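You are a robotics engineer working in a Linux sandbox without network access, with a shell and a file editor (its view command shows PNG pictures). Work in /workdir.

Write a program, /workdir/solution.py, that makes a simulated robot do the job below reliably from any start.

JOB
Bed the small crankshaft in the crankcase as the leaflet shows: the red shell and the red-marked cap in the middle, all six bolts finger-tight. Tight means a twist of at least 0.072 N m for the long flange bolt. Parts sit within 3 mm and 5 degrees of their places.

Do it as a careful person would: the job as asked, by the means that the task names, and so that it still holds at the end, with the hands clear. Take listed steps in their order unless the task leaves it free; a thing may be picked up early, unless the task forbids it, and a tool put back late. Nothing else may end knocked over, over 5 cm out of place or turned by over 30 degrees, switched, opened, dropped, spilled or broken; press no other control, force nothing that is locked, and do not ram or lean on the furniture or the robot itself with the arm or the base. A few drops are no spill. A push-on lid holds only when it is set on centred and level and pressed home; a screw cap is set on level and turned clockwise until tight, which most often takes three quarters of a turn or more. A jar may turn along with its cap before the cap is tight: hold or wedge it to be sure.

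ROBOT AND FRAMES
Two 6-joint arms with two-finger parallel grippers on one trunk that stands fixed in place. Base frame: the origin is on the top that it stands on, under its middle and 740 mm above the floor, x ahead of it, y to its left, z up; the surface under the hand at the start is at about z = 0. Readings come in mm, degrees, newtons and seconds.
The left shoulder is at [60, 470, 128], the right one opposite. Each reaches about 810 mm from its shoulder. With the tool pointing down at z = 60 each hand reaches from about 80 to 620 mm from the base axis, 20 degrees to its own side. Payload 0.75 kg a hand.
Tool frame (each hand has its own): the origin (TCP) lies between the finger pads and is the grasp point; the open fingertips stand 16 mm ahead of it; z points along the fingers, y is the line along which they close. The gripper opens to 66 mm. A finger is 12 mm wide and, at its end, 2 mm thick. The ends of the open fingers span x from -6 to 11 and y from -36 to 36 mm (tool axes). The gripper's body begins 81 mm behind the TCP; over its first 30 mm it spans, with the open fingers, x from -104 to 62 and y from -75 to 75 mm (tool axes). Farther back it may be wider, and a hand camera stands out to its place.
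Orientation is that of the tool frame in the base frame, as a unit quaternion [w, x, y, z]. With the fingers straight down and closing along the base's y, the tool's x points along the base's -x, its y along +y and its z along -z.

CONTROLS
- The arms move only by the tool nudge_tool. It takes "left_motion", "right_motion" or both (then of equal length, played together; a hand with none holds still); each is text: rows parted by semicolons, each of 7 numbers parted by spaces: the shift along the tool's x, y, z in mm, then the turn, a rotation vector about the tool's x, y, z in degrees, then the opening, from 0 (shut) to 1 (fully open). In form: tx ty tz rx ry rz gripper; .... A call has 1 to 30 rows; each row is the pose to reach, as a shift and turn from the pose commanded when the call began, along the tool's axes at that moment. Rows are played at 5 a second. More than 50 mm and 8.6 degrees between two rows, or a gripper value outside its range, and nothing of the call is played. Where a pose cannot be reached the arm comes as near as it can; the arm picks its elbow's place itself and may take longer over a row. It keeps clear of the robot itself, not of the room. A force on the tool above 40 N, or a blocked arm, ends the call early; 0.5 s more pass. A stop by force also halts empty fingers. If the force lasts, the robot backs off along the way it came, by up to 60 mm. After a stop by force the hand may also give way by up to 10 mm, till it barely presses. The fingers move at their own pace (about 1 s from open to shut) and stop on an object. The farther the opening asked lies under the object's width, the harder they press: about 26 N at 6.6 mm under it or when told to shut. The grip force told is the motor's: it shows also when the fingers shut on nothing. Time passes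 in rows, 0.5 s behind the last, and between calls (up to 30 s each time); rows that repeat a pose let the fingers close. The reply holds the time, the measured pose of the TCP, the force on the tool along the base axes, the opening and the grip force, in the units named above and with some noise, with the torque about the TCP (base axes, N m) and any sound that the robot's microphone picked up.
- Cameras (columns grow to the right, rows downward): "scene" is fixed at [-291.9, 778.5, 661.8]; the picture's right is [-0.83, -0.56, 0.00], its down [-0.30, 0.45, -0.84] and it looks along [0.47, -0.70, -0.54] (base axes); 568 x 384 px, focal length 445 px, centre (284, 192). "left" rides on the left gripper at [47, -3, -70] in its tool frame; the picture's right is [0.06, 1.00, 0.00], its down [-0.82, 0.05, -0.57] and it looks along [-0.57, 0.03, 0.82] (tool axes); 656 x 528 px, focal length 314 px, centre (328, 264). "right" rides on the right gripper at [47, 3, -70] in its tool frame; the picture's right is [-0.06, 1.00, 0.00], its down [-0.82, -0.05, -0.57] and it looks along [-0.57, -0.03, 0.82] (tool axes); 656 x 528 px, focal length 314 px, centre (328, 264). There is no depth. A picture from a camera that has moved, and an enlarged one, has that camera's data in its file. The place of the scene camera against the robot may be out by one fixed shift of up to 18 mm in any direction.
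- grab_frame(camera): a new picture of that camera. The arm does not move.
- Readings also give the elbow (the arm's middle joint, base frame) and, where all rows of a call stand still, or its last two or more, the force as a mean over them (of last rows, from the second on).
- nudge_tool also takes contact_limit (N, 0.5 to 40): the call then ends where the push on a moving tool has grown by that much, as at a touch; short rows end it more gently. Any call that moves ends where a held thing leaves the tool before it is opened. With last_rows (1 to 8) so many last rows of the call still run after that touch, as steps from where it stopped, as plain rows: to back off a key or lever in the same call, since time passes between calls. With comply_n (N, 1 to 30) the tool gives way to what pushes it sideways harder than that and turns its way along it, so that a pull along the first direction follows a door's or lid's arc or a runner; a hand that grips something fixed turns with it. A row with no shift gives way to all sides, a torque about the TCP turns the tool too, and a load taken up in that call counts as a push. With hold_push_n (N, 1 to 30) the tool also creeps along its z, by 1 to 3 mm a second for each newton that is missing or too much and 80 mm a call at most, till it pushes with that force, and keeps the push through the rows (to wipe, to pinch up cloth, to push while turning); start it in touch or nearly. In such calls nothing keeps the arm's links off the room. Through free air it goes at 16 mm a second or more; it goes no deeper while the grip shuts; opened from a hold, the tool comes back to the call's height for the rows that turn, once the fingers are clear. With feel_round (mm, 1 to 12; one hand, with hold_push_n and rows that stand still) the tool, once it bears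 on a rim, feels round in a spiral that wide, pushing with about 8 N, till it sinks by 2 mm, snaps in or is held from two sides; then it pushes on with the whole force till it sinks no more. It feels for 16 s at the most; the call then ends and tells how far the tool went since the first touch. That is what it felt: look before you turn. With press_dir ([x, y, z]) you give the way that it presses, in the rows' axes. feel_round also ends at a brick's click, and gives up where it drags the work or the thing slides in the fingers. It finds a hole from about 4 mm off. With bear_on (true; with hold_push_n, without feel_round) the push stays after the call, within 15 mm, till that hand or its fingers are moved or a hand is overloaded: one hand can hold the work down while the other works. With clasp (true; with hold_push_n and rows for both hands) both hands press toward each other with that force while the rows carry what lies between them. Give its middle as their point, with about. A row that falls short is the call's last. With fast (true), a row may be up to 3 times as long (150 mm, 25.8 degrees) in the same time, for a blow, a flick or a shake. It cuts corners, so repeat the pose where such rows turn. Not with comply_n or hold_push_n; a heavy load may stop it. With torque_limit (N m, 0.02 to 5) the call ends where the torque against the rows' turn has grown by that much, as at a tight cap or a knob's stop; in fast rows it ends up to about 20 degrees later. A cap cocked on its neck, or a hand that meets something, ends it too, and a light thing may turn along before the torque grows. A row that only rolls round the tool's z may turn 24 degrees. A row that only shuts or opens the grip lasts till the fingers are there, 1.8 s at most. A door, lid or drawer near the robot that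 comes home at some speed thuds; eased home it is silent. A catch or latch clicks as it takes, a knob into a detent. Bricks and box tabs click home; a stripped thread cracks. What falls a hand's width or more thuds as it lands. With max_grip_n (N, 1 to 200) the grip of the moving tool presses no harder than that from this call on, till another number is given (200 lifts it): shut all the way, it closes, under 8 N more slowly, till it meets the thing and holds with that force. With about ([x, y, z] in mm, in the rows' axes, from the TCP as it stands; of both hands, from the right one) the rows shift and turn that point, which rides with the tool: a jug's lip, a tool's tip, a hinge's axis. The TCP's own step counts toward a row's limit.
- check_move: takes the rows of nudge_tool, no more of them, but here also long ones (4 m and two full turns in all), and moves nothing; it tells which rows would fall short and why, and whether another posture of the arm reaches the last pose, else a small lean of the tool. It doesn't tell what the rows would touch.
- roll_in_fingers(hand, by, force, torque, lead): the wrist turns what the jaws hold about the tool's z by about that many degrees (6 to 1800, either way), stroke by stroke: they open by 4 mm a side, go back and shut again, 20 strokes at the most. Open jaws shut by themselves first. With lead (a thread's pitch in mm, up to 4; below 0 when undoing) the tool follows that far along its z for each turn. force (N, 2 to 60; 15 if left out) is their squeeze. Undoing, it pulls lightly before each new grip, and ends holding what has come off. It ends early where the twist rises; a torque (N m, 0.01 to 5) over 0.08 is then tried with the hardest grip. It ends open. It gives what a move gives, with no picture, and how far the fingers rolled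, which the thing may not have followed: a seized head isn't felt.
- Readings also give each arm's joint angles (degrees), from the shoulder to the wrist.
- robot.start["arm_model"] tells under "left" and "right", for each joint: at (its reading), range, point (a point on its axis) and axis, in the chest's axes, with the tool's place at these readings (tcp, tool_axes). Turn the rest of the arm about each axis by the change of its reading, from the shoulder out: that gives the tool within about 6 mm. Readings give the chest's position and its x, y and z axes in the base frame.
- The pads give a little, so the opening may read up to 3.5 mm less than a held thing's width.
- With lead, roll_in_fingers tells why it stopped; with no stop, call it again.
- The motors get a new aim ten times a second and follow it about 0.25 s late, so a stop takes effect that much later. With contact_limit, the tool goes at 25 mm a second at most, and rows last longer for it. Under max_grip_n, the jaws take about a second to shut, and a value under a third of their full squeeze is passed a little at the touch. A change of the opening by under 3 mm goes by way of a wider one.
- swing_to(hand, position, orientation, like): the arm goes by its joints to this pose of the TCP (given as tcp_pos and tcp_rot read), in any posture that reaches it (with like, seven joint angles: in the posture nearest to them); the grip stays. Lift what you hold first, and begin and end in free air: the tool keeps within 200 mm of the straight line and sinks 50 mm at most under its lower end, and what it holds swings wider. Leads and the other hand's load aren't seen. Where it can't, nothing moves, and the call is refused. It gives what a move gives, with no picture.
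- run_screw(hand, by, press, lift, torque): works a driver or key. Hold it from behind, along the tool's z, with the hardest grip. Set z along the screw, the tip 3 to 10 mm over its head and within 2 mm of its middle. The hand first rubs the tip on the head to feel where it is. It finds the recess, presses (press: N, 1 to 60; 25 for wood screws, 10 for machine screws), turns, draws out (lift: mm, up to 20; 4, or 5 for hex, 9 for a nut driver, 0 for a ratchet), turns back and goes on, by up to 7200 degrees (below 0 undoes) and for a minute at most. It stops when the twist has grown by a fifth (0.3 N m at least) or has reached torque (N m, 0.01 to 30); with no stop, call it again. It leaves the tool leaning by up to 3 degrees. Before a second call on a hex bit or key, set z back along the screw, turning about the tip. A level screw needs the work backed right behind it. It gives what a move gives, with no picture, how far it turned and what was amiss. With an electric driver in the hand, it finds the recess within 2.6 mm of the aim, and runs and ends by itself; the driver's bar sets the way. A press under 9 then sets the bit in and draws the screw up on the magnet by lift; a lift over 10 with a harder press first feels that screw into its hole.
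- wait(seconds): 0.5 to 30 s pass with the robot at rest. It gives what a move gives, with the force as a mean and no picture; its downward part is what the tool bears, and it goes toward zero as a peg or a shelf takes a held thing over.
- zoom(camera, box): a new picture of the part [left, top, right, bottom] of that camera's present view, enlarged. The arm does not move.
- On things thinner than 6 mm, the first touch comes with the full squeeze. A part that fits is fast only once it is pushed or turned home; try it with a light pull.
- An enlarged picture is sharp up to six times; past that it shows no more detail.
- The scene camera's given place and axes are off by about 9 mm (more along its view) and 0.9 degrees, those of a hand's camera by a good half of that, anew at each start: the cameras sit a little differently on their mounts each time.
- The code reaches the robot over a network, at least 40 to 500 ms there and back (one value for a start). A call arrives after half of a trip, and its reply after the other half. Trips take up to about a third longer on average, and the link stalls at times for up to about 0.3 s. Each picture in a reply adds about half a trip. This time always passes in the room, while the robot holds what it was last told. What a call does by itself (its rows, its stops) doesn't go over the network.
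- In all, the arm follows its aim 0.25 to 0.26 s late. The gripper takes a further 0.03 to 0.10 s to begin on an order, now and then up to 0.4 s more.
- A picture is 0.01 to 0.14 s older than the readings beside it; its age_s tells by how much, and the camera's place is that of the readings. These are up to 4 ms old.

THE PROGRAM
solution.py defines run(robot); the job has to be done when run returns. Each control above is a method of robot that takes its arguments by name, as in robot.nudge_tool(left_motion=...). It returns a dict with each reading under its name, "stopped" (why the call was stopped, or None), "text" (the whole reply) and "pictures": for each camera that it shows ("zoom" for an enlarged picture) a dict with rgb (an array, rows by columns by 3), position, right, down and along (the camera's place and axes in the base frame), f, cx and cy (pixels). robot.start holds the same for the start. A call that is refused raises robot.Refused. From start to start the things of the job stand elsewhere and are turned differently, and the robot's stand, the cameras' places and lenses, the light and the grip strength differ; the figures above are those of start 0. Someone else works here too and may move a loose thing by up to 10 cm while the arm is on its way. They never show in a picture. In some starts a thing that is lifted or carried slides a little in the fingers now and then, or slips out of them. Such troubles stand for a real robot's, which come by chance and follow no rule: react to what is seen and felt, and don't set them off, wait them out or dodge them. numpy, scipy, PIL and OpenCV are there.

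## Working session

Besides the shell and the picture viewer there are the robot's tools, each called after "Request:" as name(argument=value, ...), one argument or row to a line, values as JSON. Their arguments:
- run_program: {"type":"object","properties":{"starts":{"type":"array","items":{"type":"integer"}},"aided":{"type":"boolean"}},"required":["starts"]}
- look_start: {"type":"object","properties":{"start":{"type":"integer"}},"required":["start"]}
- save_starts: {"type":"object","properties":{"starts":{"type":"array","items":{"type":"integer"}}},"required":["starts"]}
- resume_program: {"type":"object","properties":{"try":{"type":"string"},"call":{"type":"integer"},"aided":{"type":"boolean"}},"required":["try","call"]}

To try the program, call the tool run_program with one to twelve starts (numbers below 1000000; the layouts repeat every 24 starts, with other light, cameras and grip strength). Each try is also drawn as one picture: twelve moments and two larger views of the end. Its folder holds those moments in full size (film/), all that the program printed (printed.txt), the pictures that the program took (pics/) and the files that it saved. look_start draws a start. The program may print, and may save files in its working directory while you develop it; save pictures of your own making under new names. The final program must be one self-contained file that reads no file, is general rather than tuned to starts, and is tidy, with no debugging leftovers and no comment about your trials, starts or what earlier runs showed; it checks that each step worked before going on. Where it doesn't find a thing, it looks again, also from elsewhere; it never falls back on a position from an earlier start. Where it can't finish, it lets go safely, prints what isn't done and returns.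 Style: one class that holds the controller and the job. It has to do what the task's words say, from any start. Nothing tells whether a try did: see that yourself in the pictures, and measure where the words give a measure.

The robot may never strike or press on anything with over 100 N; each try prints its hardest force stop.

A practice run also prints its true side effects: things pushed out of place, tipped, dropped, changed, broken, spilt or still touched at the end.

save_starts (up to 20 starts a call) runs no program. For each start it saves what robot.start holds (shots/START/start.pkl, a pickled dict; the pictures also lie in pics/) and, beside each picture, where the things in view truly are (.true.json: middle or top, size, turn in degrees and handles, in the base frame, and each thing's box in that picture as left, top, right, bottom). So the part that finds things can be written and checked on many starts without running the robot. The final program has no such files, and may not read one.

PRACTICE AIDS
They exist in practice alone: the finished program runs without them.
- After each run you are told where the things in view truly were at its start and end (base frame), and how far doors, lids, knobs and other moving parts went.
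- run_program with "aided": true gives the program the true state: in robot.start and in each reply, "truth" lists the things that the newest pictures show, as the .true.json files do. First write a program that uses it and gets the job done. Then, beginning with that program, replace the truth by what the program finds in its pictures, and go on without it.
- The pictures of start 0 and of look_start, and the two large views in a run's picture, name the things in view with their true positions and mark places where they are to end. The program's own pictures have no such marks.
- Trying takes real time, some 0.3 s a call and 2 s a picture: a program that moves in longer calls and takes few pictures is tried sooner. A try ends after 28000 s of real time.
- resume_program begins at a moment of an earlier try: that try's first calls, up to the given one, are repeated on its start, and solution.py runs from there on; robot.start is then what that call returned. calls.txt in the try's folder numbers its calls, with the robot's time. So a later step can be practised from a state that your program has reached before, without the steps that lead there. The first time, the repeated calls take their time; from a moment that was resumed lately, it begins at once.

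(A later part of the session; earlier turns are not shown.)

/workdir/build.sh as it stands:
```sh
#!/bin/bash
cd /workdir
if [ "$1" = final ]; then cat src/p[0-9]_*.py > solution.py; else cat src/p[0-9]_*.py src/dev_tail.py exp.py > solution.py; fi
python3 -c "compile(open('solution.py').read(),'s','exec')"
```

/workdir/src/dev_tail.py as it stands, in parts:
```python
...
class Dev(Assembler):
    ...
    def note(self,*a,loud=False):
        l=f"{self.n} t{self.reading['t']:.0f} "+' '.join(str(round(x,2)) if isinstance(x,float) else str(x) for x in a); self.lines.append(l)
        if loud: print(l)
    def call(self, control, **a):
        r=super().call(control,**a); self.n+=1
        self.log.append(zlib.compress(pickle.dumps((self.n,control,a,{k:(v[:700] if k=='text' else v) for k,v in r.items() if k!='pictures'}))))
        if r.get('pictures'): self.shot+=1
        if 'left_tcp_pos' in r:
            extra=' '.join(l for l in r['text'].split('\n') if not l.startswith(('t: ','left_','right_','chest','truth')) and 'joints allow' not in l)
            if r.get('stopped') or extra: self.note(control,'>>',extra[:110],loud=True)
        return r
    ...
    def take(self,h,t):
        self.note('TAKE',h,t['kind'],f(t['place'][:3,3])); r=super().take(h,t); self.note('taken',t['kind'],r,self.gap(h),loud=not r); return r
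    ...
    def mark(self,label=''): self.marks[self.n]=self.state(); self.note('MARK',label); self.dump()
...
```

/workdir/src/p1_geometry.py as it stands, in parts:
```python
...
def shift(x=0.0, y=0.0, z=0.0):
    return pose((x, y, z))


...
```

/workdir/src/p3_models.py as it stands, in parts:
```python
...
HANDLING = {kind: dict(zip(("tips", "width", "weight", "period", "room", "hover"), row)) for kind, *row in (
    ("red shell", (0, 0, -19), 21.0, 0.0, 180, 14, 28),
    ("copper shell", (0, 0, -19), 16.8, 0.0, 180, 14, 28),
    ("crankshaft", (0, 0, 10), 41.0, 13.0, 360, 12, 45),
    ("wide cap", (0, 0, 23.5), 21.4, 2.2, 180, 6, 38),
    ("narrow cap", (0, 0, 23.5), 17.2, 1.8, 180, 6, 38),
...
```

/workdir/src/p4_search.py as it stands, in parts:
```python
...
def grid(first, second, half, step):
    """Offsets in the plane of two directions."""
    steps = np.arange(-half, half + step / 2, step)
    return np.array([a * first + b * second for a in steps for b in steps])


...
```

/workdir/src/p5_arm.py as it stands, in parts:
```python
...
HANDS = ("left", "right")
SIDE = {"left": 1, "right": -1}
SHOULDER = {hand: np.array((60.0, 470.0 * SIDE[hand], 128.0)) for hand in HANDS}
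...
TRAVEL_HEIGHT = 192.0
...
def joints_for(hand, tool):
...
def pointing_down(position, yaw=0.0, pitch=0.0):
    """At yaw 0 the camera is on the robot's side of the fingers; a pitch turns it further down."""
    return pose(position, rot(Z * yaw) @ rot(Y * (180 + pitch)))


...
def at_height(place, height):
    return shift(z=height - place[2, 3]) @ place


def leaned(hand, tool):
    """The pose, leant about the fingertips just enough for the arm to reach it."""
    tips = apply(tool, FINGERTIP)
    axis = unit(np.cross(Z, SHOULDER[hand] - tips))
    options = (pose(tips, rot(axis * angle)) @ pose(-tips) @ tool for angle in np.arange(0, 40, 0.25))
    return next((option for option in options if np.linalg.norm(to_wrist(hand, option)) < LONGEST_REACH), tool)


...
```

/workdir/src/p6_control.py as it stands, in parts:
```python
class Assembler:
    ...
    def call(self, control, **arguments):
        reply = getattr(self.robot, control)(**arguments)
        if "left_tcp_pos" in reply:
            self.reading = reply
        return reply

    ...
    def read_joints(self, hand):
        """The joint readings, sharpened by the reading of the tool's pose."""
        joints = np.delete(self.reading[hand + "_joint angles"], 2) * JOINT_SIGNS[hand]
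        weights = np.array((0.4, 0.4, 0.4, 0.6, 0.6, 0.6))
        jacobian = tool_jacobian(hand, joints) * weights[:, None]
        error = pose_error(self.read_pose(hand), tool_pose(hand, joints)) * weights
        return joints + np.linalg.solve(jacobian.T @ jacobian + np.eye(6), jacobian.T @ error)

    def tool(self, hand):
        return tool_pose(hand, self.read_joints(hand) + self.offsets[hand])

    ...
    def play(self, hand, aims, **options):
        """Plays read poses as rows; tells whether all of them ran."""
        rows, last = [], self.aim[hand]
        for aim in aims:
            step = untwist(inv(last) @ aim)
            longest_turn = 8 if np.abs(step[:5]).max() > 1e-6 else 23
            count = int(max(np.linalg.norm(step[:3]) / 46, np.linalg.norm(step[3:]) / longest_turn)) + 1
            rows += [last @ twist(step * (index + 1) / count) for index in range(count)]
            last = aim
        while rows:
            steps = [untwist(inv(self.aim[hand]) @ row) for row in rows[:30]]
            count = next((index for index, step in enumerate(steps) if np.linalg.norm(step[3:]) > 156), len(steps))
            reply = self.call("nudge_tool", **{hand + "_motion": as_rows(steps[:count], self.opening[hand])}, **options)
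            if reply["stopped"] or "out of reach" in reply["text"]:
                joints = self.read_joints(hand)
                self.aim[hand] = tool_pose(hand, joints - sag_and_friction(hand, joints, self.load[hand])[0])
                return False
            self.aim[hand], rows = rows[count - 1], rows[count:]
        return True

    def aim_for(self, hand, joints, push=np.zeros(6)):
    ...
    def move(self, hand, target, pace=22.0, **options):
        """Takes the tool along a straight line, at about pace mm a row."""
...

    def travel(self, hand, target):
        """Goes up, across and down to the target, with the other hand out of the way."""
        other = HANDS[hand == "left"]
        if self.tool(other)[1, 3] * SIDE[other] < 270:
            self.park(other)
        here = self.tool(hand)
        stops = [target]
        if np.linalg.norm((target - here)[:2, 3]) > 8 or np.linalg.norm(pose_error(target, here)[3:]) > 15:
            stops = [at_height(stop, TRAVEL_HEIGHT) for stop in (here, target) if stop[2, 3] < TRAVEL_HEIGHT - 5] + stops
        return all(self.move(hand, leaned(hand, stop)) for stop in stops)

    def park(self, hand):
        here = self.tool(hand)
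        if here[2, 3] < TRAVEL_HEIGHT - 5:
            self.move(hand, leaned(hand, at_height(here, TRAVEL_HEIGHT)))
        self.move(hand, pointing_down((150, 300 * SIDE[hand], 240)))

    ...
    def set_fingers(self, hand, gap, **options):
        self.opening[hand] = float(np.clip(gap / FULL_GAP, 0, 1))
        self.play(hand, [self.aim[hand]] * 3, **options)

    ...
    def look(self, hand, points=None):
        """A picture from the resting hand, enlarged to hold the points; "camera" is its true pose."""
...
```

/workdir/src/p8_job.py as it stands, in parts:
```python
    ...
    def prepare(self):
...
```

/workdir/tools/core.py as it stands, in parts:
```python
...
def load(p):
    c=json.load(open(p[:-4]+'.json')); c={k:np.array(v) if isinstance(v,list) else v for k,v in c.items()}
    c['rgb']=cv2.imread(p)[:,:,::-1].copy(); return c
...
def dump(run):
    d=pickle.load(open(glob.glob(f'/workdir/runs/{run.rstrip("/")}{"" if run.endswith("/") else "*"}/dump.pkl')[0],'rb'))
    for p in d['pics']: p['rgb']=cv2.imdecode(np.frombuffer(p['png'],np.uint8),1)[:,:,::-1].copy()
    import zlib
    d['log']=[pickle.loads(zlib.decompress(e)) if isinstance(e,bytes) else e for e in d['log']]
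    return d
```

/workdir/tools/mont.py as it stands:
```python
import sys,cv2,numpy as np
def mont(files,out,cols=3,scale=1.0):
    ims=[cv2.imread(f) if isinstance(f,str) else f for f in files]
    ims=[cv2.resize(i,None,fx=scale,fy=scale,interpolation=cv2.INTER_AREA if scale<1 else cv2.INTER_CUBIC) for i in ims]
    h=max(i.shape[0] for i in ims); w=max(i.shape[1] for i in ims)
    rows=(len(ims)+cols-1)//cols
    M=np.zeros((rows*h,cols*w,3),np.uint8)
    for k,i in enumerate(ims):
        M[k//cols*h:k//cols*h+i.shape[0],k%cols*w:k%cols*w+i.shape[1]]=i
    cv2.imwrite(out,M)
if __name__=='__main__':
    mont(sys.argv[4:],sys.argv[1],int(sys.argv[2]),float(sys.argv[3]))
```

```bash
cd /workdir && cat > /tmp/a.py <<'E'
import sys; sys.path.insert(0,'tools')
from core import *
for run,a,b in(('035_start35/',410,419),('035_start45/',322,331),('030_start3/',186,196)):
    d=dump(run); print(run)
    for n,c,args,r in d['log']:
        if a<=n<=b and 'left_tcp_pos' in r:
            print(n,c,round(r['t'],1),r['left_tcp_pos'],r['left_finger_gap'],r['right_tcp_pos'],r['right_finger_gap'],r.get('stopped'),len((args.get('left_motion') or args.get('right_motion') or '').split(';')))
    tr=[r['truth'] for n,c,args,r in d['log'] if 'truth' in r and n>=b][:1]
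    if tr: print([t for t in tr[0] if 'cap' in str(t)][:1])
E
python3 /tmp/a.py
```

```text
035_start35/
410 nudge_tool 707.8 [65.5, 209.4, 56.5] 35.8 [142.3, -305.3, 240.7] 65.9 None 3
411 nudge_tool 709.1 [65.2, 210.3, 56.0] 35.8 [142.3, -305.3, 240.7] 65.9 None 3
412 nudge_tool 710.5 [65.1, 211.6, 54.9] 35.8 [142.3, -305.3, 240.7] 65.9 None 3
413 nudge_tool 711.8 [66.3, 211.0, 55.4] 35.8 [142.3, -305.3, 240.7] 65.9 None 3
414 nudge_tool 713.8 [65.9, 209.5, 38.7] 35.8 [142.3, -305.3, 240.7] 65.9 None 7
415 nudge_tool 715.1 [65.7, 211.8, 39.6] 35.8 [142.3, -305.3, 240.7] 65.9 None 3
416 nudge_tool 716.4 [66.3, 210.9, 39.5] 35.8 [142.3, -305.3, 240.7] 65.9 None 3
417 nudge_tool 717.9 [66.1, 211.1, 39.7] 21.2 [142.3, -305.3, 240.7] 65.9 None 3
418 nudge_tool 719.2 [66.2, 211.1, 39.7] 21.2 [142.3, -305.3, 240.7] 65.9 None 3
419 nudge_tool 722.3 [65.6, 207.8, 84.3] 0.0 [142.3, -305.3, 240.7] 65.9 None 12
[{'name': 'narrow main cap', 'centre': [140.0, 87.0, 86.0], 'size': [17.0, 72.0, 28.0], 'yaw': 90.0, 'tilt': 0, 'foot_top_z': [72.0, 101.0]}]
035_start45/
322 nudge_tool 532.3 [144.8, 299.0, 239.3] 66.1 [214.9, -378.7, 40.2] 31.0 None 3
323 nudge_tool 533.4 [144.8, 299.0, 239.3] 66.1 [215.1, -378.4, 41.4] 31.0 None 3
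324 nudge_tool 534.6 [144.8, 299.0, 239.3] 66.1 [214.6, -378.9, 40.2] 31.0 None 3
325 nudge_tool 535.8 [144.8, 299.0, 239.3] 66.1 [214.6, -378.9, 40.2] 31.0 None 3
326 nudge_tool 537.0 [144.8, 299.0, 239.3] 66.1 [214.9, -379.2, 40.1] 31.0 None 3
327 nudge_tool 538.1 [144.8, 299.0, 239.3] 66.1 [215.1, -378.7, 40.4] 31.0 None 3
328 nudge_tool 539.5 [144.8, 299.0, 239.3] 66.1 [215.3, -379.2, 40.5] 17.3 None 3
329 nudge_tool 540.7 [144.8, 299.0, 239.3] 66.1 [215.3, -379.3, 40.5] 17.3 None 3
330 nudge_tool 543.7 [144.8, 299.0, 239.3] 66.1 [214.4, -377.6, 82.2] 17.3 None 12
331 nudge_tool 546.3 [144.8, 299.0, 239.3] 66.1 [212.6, -377.4, 192.0] 0.1 stopped in row 9 (right hand): the held thing left the tool; the commanded pose is now the measured one 9
[{'name': 'narrow main cap', 'centre': [210.0, -279.0, 14.0], 'size': [17.0, 72.0, 28.0], 'yaw': -64.0, 'tilt': 0, 'foot_top_z': [0.0, 29.0]}]
030_start3/
186 nudge_tool 418.4 [28.3, 201.5, 75.6] 31.0 [153.6, -299.3, 236.3] 65.8 None 3
187 nudge_tool 420.8 [29.7, 203.4, 46.5] 31.0 [153.6, -299.3, 236.3] 65.8 None 7
188 nudge_tool 422.4 [30.3, 202.4, 46.8] 31.0 [153.6, -299.3, 236.3] 65.8 None 3
189 nudge_tool 425.1 [30.1, 202.1, 30.2] 31.0 [153.6, -299.3, 236.3] 65.8 None 8
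190 nudge_tool 426.7 [30.6, 202.3, 31.0] 31.0 [153.6, -299.3, 236.3] 65.8 None 3
191 nudge_tool 428.5 [30.7, 202.3, 31.1] 16.6 [153.6, -299.3, 236.3] 65.8 None 3
192 nudge_tool 430.1 [30.7, 202.1, 31.2] 16.6 [153.6, -299.3, 236.3] 65.8 None 3
193 nudge_tool 433.5 [29.0, 200.7, 74.3] 16.6 [153.6, -299.3, 236.3] 65.8 None 12
194 nudge_tool 436.5 [27.9, 201.0, 192.9] 0.0 [153.6, -299.3, 236.3] 65.8 stopped in row 9 (left hand): the held thing left the tool; the commanded pose is now the measured one 9
```

```bash
cd /workdir && python3 - <<'E'
import re
p='src/p6_control.py'; s=open(p).read()
s=s.replace('''    def travel(self, hand, target):
        """Goes up, across and down to the target, with the other hand out of the way."""
        other = HANDS[hand == "left"]
        if self.tool(other)[1, 3] * SIDE[other] < 270:
            self.park(other)
        here''','''    def make_way(self, hand):
        other = HANDS[hand == "left"]
        if self.tool(other)[1, 3] * SIDE[other] < 270:
            self.park(other)

    def travel(self, hand, target):
        """Goes up, across and down to the target, with the other hand out of the way."""
        self.make_way(hand)
        here''')
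s=s.replace('''            return False
        here, there = self.read_joints(hand), joints_for(hand, target)
''','''            return False
        self.make_way(hand)
        here, there = self.read_joints(hand), joints_for(hand, target)
''')
open(p,'w').write(s)
E
cat > exp.py <<'E'
def experiment(d):
    rng=np.random.default_rng(int(abs(d.reading['left_tcp_pos'][0]*10)))
    d.prepare(); d.mark('prepared')
    parts=[t for t in d.things if t['kind'] in HANDLING]
    parts=[p for p in parts if p['kind']!='bolt']+[p for p in parts if p['kind']=='bolt'][::2]
    for part in parts:
        h=min(HANDS,key=lambda h:np.linalg.norm(part['place'][:3,3]-SHOULDER[h]))
        try:
            if not any(d.take(h,part) for _ in range(3)): raise RuntimeError('no take')
        except (RuntimeError,IndexError) as e:
            d.note('skip',part['kind'],str(e)[:30],loud=True); d.set_fingers(h,66); continue
        up=float(rng.uniform(-20,90)) if part['kind']!='crankshaft' else float(rng.uniform(-20,40))
        here=d.tool(h); d.move(h,leaned(h,shift(z=up)@here))
        part['place']=d.tool(h)@part['held']
        d.mark('holding '+part['kind'])
        d.opening[h]=1; d.load[h]=0; d.play(h,[d.aim[h],d.aim[h],shift(z=15)@d.aim[h]]); d.opening[h]=1
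        d.mark('dropped '+part['kind']+' %d'%(up+42))
        d.travel(h,at_height(here,TRAVEL_HEIGHT)); d.call('wait',seconds=2); p=d.look(h); d.pics[-1]['tag']=(part['kind'],up+42,part['place'])
        d.travel(h,pointing_down((here[0,3]-20,here[1,3],280))); p=d.look(h,here[:3,3]*(1,1,0)+grid(X,Y,130,260)); d.pics[-1]['tag']=(part['kind'],up+42,part['place'])
        d.things=[t for t in d.things if t is not part]
    for h in HANDS: d.park(h)
E
sed -i "s/if r.get('stopped') or extra: self.note(control,'>>',extra\[:110\],loud=True)/if r.get('stopped') or extra: self.note(control,'>>',extra[:110],loud=not any(w in extra for w in ('thud','heard','sound')))/" src/dev_tail.py
./build.sh
```

```text
(no output)
```

Request:
run_program(
  starts=[1,2,5,6,13,15,16,17],
  aided=true,
)

```text
start 1: the program ran to its end; ended at 591 s after 383 calls; force stops 0; side effects: ck bolt2 on the floor; picture: runs/036_start1/film.png
truly, at the start (base frame, mm): small crankshaft middle [233.0, 312.0, 42.0], turned -103.0 degrees; copper bearing shell middle [75.0, 246.0, 21.0], turned -121.0 degrees; narrow main cap middle [159.0, -199.0, 14.0], turned -110.0 degrees; red bearing shell middle [21.0, 157.0, 21.0], turned -121.0 degrees; wide main cap middle [268.0, -183.0, 14.0], turned -59.0 degrees; copper bearing shell middle [48.0, 202.0, 21.0], turned -121.0 degrees; narrow main cap middle [229.0, -263.0, 14.0], turned -63.0 degrees; long flange bolt middle [-5.0, -180.0, 29.0], turned -74.0 degrees; long flange bolt middle [39.0, -167.0, 29.0], turned -74.0 degrees; long flange bolt middle [7.0, -224.0, 29.0], turned -74.0 degrees; long flange bolt middle [51.0, -211.0, 29.0], turned -74.0 degrees; long flange bolt middle [19.0, -268.0, 29.0], turned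 -74.0 degrees; long flange bolt middle [64.0, -256.0, 29.0], turned -74.0 degrees; crankshaft holder middle [231.0, 303.0, 19.0], turned -103.0 degrees; grey bench bin middle [590.0, 450.0, 38.0], turned -94.0 degrees; leaflet middle [469.0, -54.0, 133.0], turned -91.0 degrees
truly, at the end (base frame, mm): small crankshaft middle [234.0, 311.0, 42.0], turned -102.0 degrees; copper bearing shell middle [77.0, 250.0, 22.0], turned -122.0 degrees; narrow main cap middle [158.0, -202.0, 14.0], turned -110.0 degrees; red bearing shell middle [23.0, 160.0, 21.0], turned -121.0 degrees; wide main cap middle [267.0, -184.0, 14.0], turned -59.0 degrees; copper bearing shell middle [49.0, 204.0, 22.0], turned -121.0 degrees; narrow main cap middle [143.0, -294.0, 14.0], turned -60.0 degrees; long flange bolt middle [-5.0, -180.0, 29.0], turned -74.0 degrees; long flange bolt middle [39.0, -167.0, 29.0], turned -108.0 degrees; long flange bolt middle [51.0, -212.0, 29.0], turned -74.0 degrees; long flange bolt middle [19.0, -268.0, 29.0], turned -74.0 degrees; long flange bolt middle [64.0, -255.0, 29.0], turned -84.0 degrees; crankshaft holder middle [233.0, 303.0, 19.0], turned -102.0 degrees; long bolt holder middle [29.0, -218.0, 15.0], turned -74.0 degrees; shell holder middle [49.0, 202.0, 12.0], turned -121.0 degrees; leaflet middle [469.0, -54.0, 133.0], turned -91.0 degrees
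148 t257  standing narrow cap 0.0 [0.7 3.6 -0.0 -0.0 -0.0 3.0] at [225.8 -258.8 0.4]
148 t257 taken narrow cap False 65.7
152 t262  standing narrow cap 0.0 [-14.1 -1.4 -0.0 0.0 -0.0 3.0] at [214.8 -269.8 0.4]
154 t264 taken narrow cap False 65.7
real 371 cpu 36 MB 259

start 2: the program ran to its end; ended at 810 s after 418 calls; force stops 0; side effects: none; picture: runs/036_start2/film.png
truly, at the start (base frame, mm): small crankshaft middle [237.0, 268.0, 42.0], turned -117.0 degrees; copper bearing shell middle [80.0, 209.0, 21.0], turned -119.0 degrees; narrow main cap middle [167.0, -288.0, 14.0], turned -65.0 degrees; red bearing shell middle [30.0, 118.0, 21.0], turned -119.0 degrees; wide main cap middle [200.0, -190.0, 14.0], turned -75.0 degrees; copper bearing shell middle [55.0, 164.0, 21.0], turned -119.0 degrees; narrow main cap middle [255.0, -372.0, 14.0], turned -51.0 degrees; leaflet middle [398.0, -81.0, 133.0], turned -82.0 degrees; crankshaft holder middle [233.0, 260.0, 19.0], turned -117.0 degrees; long bolt holder middle [52.0, -265.0, 15.0], turned -76.0 degrees; grey bench bin middle [590.0, 450.0, 38.0], turned -94.0 degrees
truly, at the end (base frame, mm): small crankshaft middle [237.0, 268.0, 42.0], turned -117.0 degrees; copper bearing shell middle [81.0, 210.0, 21.0], turned -119.0 degrees; narrow main cap middle [168.0, -288.0, 14.0], turned -65.0 degrees; red bearing shell middle [30.0, 118.0, 21.0], turned -119.0 degrees; wide main cap middle [201.0, -189.0, 14.0], turned -75.0 degrees; copper bearing shell middle [56.0, 164.0, 21.0], turned -119.0 degrees; narrow main cap middle [278.0, -376.0, 9.0], turned 179.0 degrees; long flange bolt middle [19.0, -226.0, 29.0], turned -76.0 degrees; long flange bolt middle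 [75.0, -138.0, 7.0], turned -176.0 degrees; long flange bolt middle [30.0, -271.0, 29.0], turned -90.0 degrees; long flange bolt middle [75.0, -260.0, 29.0], turned -76.0 degrees; long flange bolt middle [41.0, -316.0, 29.0], turned -76.0 degrees; long flange bolt middle [86.0, -304.0, 29.0], turned -76.0 degrees; long bolt holder middle [52.0, -265.0, 15.0], turned -76.0 degrees; crankshaft holder middle [233.0, 260.0, 19.0], turned -117.0 degrees; shell holder middle [55.0, 164.0, 12.0], turned -119.0 degrees
real 443 cpu 33 MB 258

start 5: the program ran to its end; ended at 640 s after 375 calls; force stops 0; side effects: none; picture: runs/036_start5/film.png
truly, at the start (base frame, mm): small crankshaft middle [277.0, 236.0, 42.0], turned -88.0 degrees; copper bearing shell middle [20.0, 250.0, 21.0], turned -84.0 degrees; narrow main cap middle [294.0, -289.0, 14.0], turned -81.0 degrees; red bearing shell middle [32.0, 146.0, 21.0], turned -84.0 degrees; wide main cap middle [298.0, -160.0, 14.0], turned -68.0 degrees; copper bearing shell middle [26.0, 198.0, 21.0], turned -84.0 degrees; narrow main cap middle [250.0, -364.0, 14.0], turned -79.0 degrees; long flange bolt middle [16.0, -206.0, 29.0], turned -115.0 degrees; long flange bolt middle [58.0, -226.0, 29.0], turned -115.0 degrees; long flange bolt middle [-3.0, -248.0, 29.0], turned -115.0 degrees; long flange bolt middle [38.0, -268.0, 29.0], turned -115.0 degrees; long flange bolt middle [-23.0, -289.0, 29.0], turned -115.0 degrees; long flange bolt middle [18.0, -309.0, 29.0], turned -115.0 degrees; leaflet middle [463.0, -107.0, 133.0], turned -91.0 degrees; crankshaft holder middle [277.0, 227.0, 19.0], turned -88.0 degrees; grey bench bin middle [590.0, 450.0, 38.0], turned -94.0 degrees
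truly, at the end (base frame, mm): small crankshaft middle [276.0, 237.0, 42.0], turned -88.0 degrees; copper bearing shell middle [20.0, 252.0, 21.0], turned -84.0 degrees; narrow main cap middle [295.0, -290.0, 14.0], turned -81.0 degrees; red bearing shell middle [32.0, 147.0, 21.0], turned -84.0 degrees; wide main cap middle [297.0, -160.0, 14.0], turned -68.0 degrees; copper bearing shell middle [26.0, 202.0, 21.0], turned -83.0 degrees; narrow main cap middle [249.0, -364.0, 14.0], turned -79.0 degrees; long flange bolt middle [16.0, -206.0, 29.0], turned -115.0 degrees; long flange bolt middle [44.0, -141.0, 7.0], turned -168.0 degrees; long flange bolt middle [-3.0, -247.0, 29.0], turned -125.0 degrees; long flange bolt middle [38.0, -268.0, 29.0], turned -115.0 degrees; long flange bolt middle [-23.0, -289.0, 29.0], turned -115.0 degrees; long flange bolt middle [10.0, -289.0, 36.0], turned -155.0 degrees; long bolt holder middle [17.0, -258.0, 15.0], turned -115.0 degrees; crankshaft holder middle [276.0, 227.0, 19.0], turned -88.0 degrees; shell holder middle [26.0, 198.0, 12.0], turned -84.0 degrees
real 394 cpu 35 MB 258

start 6: the program ran to its end; ended at 596 s after 367 calls; force stops 0; side effects: none; picture: runs/036_start6/film.png
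truly, at the start (base frame, mm): small crankshaft middle [195.0, 285.0, 42.0], turned -78.0 degrees; copper bearing shell middle [19.0, 243.0, 21.0], turned -61.0 degrees; narrow main cap middle [184.0, -198.0, 14.0], turned -62.0 degrees; red bearing shell middle [70.0, 153.0, 21.0], turned -61.0 degrees; wide main cap middle [272.0, -191.0, 14.0], turned -93.0 degrees; copper bearing shell middle [44.0, 198.0, 21.0], turned -61.0 degrees; narrow main cap middle [204.0, -271.0, 14.0], turned -110.0 degrees; long flange bolt middle [36.0, -202.0, 29.0], turned -111.0 degrees; long flange bolt middle [19.0, -245.0, 29.0], turned -111.0 degrees; long flange bolt middle [62.0, -262.0, 29.0], turned -111.0 degrees; long flange bolt middle [2.0, -288.0, 29.0], turned -111.0 degrees; long flange bolt middle [45.0, -305.0, 29.0], turned -111.0 degrees; crankshaft holder middle [197.0, 275.0, 19.0], turned -78.0 degrees; leaflet middle [477.0, -72.0, 133.0], turned -76.0 degrees; long bolt holder middle [41.0, -254.0, 15.0], turned -111.0 degrees; grey bench bin middle [590.0, 450.0, 38.0], turned -94.0 degrees
truly, at the end (base frame, mm): small crankshaft middle [199.0, 282.0, 42.0], turned -78.0 degrees; copper bearing shell middle [19.0, 243.0, 21.0], turned -61.0 degrees; narrow main cap middle [184.0, -198.0, 14.0], turned -62.0 degrees; red bearing shell middle [70.0, 152.0, 21.0], turned -61.0 degrees; wide main cap middle [271.0, -193.0, 14.0], turned -94.0 degrees; copper bearing shell middle [43.0, 199.0, 21.0], turned -61.0 degrees; narrow main cap middle [198.0, -272.0, 14.0], turned -109.0 degrees; long flange bolt middle [35.0, -202.0, 29.0], turned -146.0 degrees; long flange bolt middle [78.0, -220.0, 29.0], turned -111.0 degrees; long flange bolt middle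 [19.0, -245.0, 29.0], turned -111.0 degrees; long flange bolt middle [144.0, -299.0, 7.0], turned -177.0 degrees; long flange bolt middle [-19.0, -238.0, 7.0], turned -50.0 degrees; long flange bolt middle [45.0, -305.0, 29.0], turned -111.0 degrees; crankshaft holder middle [200.0, 276.0, 19.0], turned -78.0 degrees; long bolt holder middle [41.0, -254.0, 15.0], turned -111.0 degrees; shell holder middle [44.0, 198.0, 12.0], turned -61.0 degrees
real 371 cpu 34 MB 259

start 13: the program ran to its end; ended at 790 s after 508 calls; force stops 0; side effects: none; picture: runs/036_start13/film.png
truly, at the start (base frame, mm): small crankshaft middle [241.0, 391.0, 42.0], turned -117.0 degrees; copper bearing shell middle [16.0, 281.0, 21.0], turned -99.0 degrees; narrow main cap middle [305.0, -130.0, 14.0], turned -49.0 degrees; red bearing shell middle [-1.0, 178.0, 21.0], turned -99.0 degrees; wide main cap middle [187.0, -70.0, 14.0], turned -86.0 degrees; copper bearing shell middle [8.0, 229.0, 21.0], turned -99.0 degrees; narrow main cap middle [131.0, -247.0, 14.0], turned -74.0 degrees; long flange bolt middle [69.0, -89.0, 29.0], turned -92.0 degrees; long flange bolt middle [115.0, -91.0, 29.0], turned -92.0 degrees; long flange bolt middle [67.0, -135.0, 29.0], turned -92.0 degrees; long flange bolt middle [113.0, -137.0, 29.0], turned -92.0 degrees; long flange bolt middle [65.0, -181.0, 29.0], turned -92.0 degrees; long flange bolt middle [111.0, -183.0, 29.0], turned -92.0 degrees; leaflet middle [464.0, -31.0, 133.0], turned -92.0 degrees; crankshaft holder middle [237.0, 382.0, 19.0], turned -117.0 degrees; long bolt holder middle [90.0, -136.0, 15.0], turned -92.0 degrees
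truly, at the end (base frame, mm): small crankshaft middle [242.0, 392.0, 42.0], turned -116.0 degrees; copper bearing shell middle [17.0, 283.0, 21.0], turned -99.0 degrees; narrow main cap middle [300.0, -131.0, 14.0], turned -14.0 degrees; red bearing shell middle [1.0, 178.0, 22.0], turned -99.0 degrees; wide main cap middle [186.0, -72.0, 14.0], turned -86.0 degrees; copper bearing shell middle [8.0, 229.0, 21.0], turned -99.0 degrees; narrow main cap middle [130.0, -251.0, 14.0], turned -74.0 degrees; long flange bolt middle [68.0, -93.0, 29.0], turned -93.0 degrees; long flange bolt middle [151.0, -43.0, 11.0], turned 122.0 degrees; long flange bolt middle [-75.0, -37.0, 7.0], turned 136.0 degrees; long flange bolt middle [111.0, -142.0, 29.0], turned -93.0 degrees; long flange bolt middle [63.0, -186.0, 29.0], turned -93.0 degrees; long flange bolt middle [199.0, -130.0, 7.0], turned 11.0 degrees; crankshaft holder middle [237.0, 382.0, 19.0], turned -116.0 degrees; shell holder middle [8.0, 230.0, 12.0], turned -99.0 degrees; long bolt holder middle [88.0, -141.0, 15.0], turned -93.0 degrees
177 t312 nudge_tool >> stopped in row 12 (right hand): the held thing left the tool; the commanded pose is now the measured one
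177 t312 taken narrow cap False 0.0
181 t318  standing narrow cap 0.25 [5.4 -9.6 -0.6 0.0 -0.0 7.7] at [317.2 -135.5 -0.7]
183 t320 taken narrow cap False 65.9
real 462 cpu 38 MB 259

start 15: the program ran to its end; ended at 735 s after 447 calls; force stops 0; side effects: none; picture: runs/036_start15/film.png
truly, at the start (base frame, mm): small crankshaft middle [216.0, 273.0, 42.0], turned -65.0 degrees; copper bearing shell middle [-7.0, 232.0, 21.0], turned -88.0 degrees; narrow main cap middle [217.0, -284.0, 14.0], turned -111.0 degrees; red bearing shell middle [-4.0, 128.0, 21.0], turned -88.0 degrees; wide main cap middle [249.0, -213.0, 14.0], turned -60.0 degrees; copper bearing shell middle [-5.0, 180.0, 21.0], turned -88.0 degrees; narrow main cap middle [308.0, -323.0, 14.0], turned -114.0 degrees; grey bench bin middle [590.0, 450.0, 38.0], turned -94.0 degrees; long bolt holder middle [118.0, -243.0, 15.0], turned -91.0 degrees; crankshaft holder middle [220.0, 264.0, 19.0], turned -65.0 degrees
truly, at the end (base frame, mm): small crankshaft middle [217.0, 273.0, 42.0], turned -65.0 degrees; copper bearing shell middle [-6.0, 233.0, 21.0], turned -88.0 degrees; narrow main cap middle [217.0, -283.0, 14.0], turned -111.0 degrees; red bearing shell middle [-3.0, 126.0, 21.0], turned -88.0 degrees; wide main cap middle [248.0, -214.0, 14.0], turned -60.0 degrees; copper bearing shell middle [-5.0, 176.0, 22.0], turned -88.0 degrees; narrow main cap middle [332.0, -374.0, 14.0], turned -116.0 degrees; long flange bolt middle [96.0, -197.0, 29.0], turned -91.0 degrees; long flange bolt middle [130.0, -217.0, 36.0], turned -25.0 degrees; long flange bolt middle [95.0, -243.0, 29.0], turned 10.0 degrees; long flange bolt middle [141.0,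 -243.0, 29.0], turned -91.0 degrees; long flange bolt middle [94.0, -289.0, 29.0], turned -91.0 degrees; long flange bolt middle [140.0, -290.0, 29.0], turned -77.0 degrees; long bolt holder middle [118.0, -243.0, 15.0], turned -91.0 degrees; crankshaft holder middle [221.0, 265.0, 19.0], turned -65.0 degrees; shell holder middle [-5.0, 180.0, 12.0], turned -88.0 degrees
161 t303 taken narrow cap False 66.0
165 t308  standing narrow cap 0.07 [4.3 16.1 0.1 -0.0 -0.0 -2.2] at [303.3 -334.2 0.1]
167 t310 taken narrow cap False 66.0
real 423 cpu 38 MB 259

start 16: the program ran to its end; ended at 645 s after 425 calls; force stops 0; side effects: none; picture: runs/036_start16/film.png
truly, at the start (base frame, mm): small crankshaft middle [60.0, -247.0, 42.0], turned 100.0 degrees; copper bearing shell middle [168.0, -287.0, 21.0], turned 59.0 degrees; narrow main cap middle [-26.0, 273.0, 14.0], turned 68.0 degrees; red bearing shell middle [222.0, -197.0, 21.0], turned 59.0 degrees; wide main cap middle [80.0, 193.0, 14.0], turned 104.0 degrees; copper bearing shell middle [195.0, -242.0, 21.0], turned 59.0 degrees; narrow main cap middle [166.0, 270.0, 14.0], turned 82.0 degrees; long flange bolt middle [289.0, 148.0, 29.0], turned 57.0 degrees; long flange bolt middle [314.0, 187.0, 29.0], turned 57.0 degrees; long flange bolt middle [275.0, 212.0, 29.0], turned 57.0 degrees; long flange bolt middle [339.0, 225.0, 29.0], turned 57.0 degrees; long flange bolt middle [300.0, 250.0, 29.0], turned 57.0 degrees; long bolt holder middle [294.0, 199.0, 15.0], turned 57.0 degrees; shell holder middle [195.0, -242.0, 12.0], turned 59.0 degrees; crankshaft holder middle [58.0, -237.0, 19.0], turned 100.0 degrees
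truly, at the end (base frame, mm): small crankshaft middle [60.0, -246.0, 42.0], turned 100.0 degrees; copper bearing shell middle [166.0, -286.0, 22.0], turned 58.0 degrees; narrow main cap middle [-25.0, 275.0, 14.0], turned 68.0 degrees; red bearing shell middle [222.0, -198.0, 21.0], turned 58.0 degrees; wide main cap middle [105.0, 145.0, 21.0], turned -27.0 degrees; copper bearing shell middle [195.0, -241.0, 22.0], turned 58.0 degrees; narrow main cap middle [167.0, 270.0, 14.0], turned 81.0 degrees; long flange bolt middle [289.0, 148.0, 29.0], turned 53.0 degrees; long flange bolt middle [250.0, 173.0, 29.0], turned 57.0 degrees; long flange bolt middle [314.0, 187.0, 29.0], turned 57.0 degrees; long flange bolt middle [275.0, 212.0, 29.0], turned 56.0 degrees; long flange bolt middle [342.0, 287.0, 7.0], turned 123.0 degrees; long flange bolt middle [300.0, 250.0, 29.0], turned 57.0 degrees; shell holder middle [195.0, -242.0, 12.0], turned 58.0 degrees; crankshaft holder middle [58.0, -237.0, 19.0], turned 100.0 degrees; long bolt holder middle [294.0, 199.0, 15.0], turned 57.0 degrees
real 394 cpu 36 MB 258

start 17: the program ran to its end; ended at 624 s after 390 calls; force stops 0; side effects: none; picture: runs/036_start17/film.png
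truly, at the start (base frame, mm): small crankshaft middle [218.0, 215.0, 42.0], turned -127.0 degrees; copper bearing shell middle [51.0, 254.0, 21.0], turned -104.0 degrees; narrow main cap middle [303.0, -302.0, 14.0], turned -84.0 degrees; red bearing shell middle [26.0, 153.0, 21.0], turned -104.0 degrees; wide main cap middle [289.0, -188.0, 14.0], turned -129.0 degrees; copper bearing shell middle [39.0, 204.0, 21.0], turned -104.0 degrees; narrow main cap middle [201.0, -228.0, 14.0], turned -68.0 degrees; long flange bolt middle [0.0, -172.0, 29.0], turned -87.0 degrees; long flange bolt middle [46.0, -170.0, 29.0], turned -87.0 degrees; long flange bolt middle [2.0, -218.0, 29.0], turned -87.0 degrees; long flange bolt middle [48.0, -215.0, 29.0], turned -87.0 degrees; long flange bolt middle [5.0, -264.0, 29.0], turned -87.0 degrees; long flange bolt middle [51.0, -261.0, 29.0], turned -87.0 degrees; grey bench bin middle [590.0, 450.0, 38.0], turned -94.0 degrees; crankshaft holder middle [212.0, 207.0, 19.0], turned -127.0 degrees
truly, at the end (base frame, mm): small crankshaft middle [219.0, 212.0, 42.0], turned -127.0 degrees; copper bearing shell middle [51.0, 255.0, 21.0], turned -104.0 degrees; narrow main cap middle [301.0, -303.0, 14.0], turned -84.0 degrees; red bearing shell middle [27.0, 154.0, 22.0], turned -104.0 degrees; wide main cap middle [288.0, -190.0, 14.0], turned -129.0 degrees; copper bearing shell middle [39.0, 205.0, 21.0], turned -104.0 degrees; narrow main cap middle [201.0, -227.0, 14.0], turned -67.0 degrees; long flange bolt middle [0.0, -172.0, 29.0], turned -87.0 degrees; long flange bolt middle [54.0, -128.0, 25.0], turned 81.0 degrees; long flange bolt middle [2.0, -217.0, 29.0], turned -101.0 degrees; long flange bolt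 middle [48.0, -215.0, 29.0], turned -87.0 degrees; long flange bolt middle [5.0, -264.0, 29.0], turned -87.0 degrees; long flange bolt middle [51.0, -261.0, 29.0], turned -89.0 degrees; crankshaft holder middle [214.0, 206.0, 19.0], turned -127.0 degrees; long bolt holder middle [25.0, -217.0, 15.0], turned -87.0 degrees; shell holder middle [39.0, 204.0, 12.0], turned -104.0 degrees
real 387 cpu 35 MB 259
```

```bash
cd /workdir
cat > /tmp/a.py <<'E'
import sys; sys.path.insert(0,'tools')
from core import *
ims=[]
for s,k in((2,'bolt'),(5,'bolt'),(6,'bolt'),(13,'bolt'),(15,'bolt'),(17,'bolt'),(16,'wide cap'),(16,'bolt'),(2,'narrow cap')):
    d=dump(f'036_start{s}/'); ps=[p for p in d['pics'] if p.get('tag') and p['tag'][0]==k]
    ims.append(cv2.resize(ps[-1]['rgb'][:,:,::-1],(656,528)))
    print(s,k,[ (p['n'],round(p['tag'][1])) for p in ps],ps[-1]['f'])
cv2.imwrite('view/a.png',np.vstack([np.hstack(ims[i:i+3]) for i in(0,3,6)]))
E
rm -f view/a.png; python3 /tmp/a.py
```

```text
2 bolt [(336, 64), (339, 64), (377, 69), (380, 69), (413, 26), (416, 26)] 658.9
5 bolt [(318, 120), (321, 120), (345, 108), (348, 108), (370, 70), (373, 70)] 610.3
6 bolt [(299, 120), (302, 120), (331, 108), (334, 108), (362, 70), (365, 70)] 641.1
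13 bolt [(393, 32), (396, 32), (449, 130), (452, 130), (503, 84), (506, 84)] 657.0
15 bolt [(382, 94), (385, 94), (418, 30), (421, 30), (442, 125), (445, 125)] 610.3
17 bolt [(329, 83), (332, 83), (355, 82), (358, 82), (385, 88), (388, 88)] 634.8
16 wide cap [(115, 78), (118, 78)] 654.9
16 bolt [(360, 38), (363, 38), (392, 95), (395, 95), (420, 125), (423, 125)] 654.9
2 narrow cap [(140, 65), (143, 65), (168, 55), (171, 55)] 656.3
```

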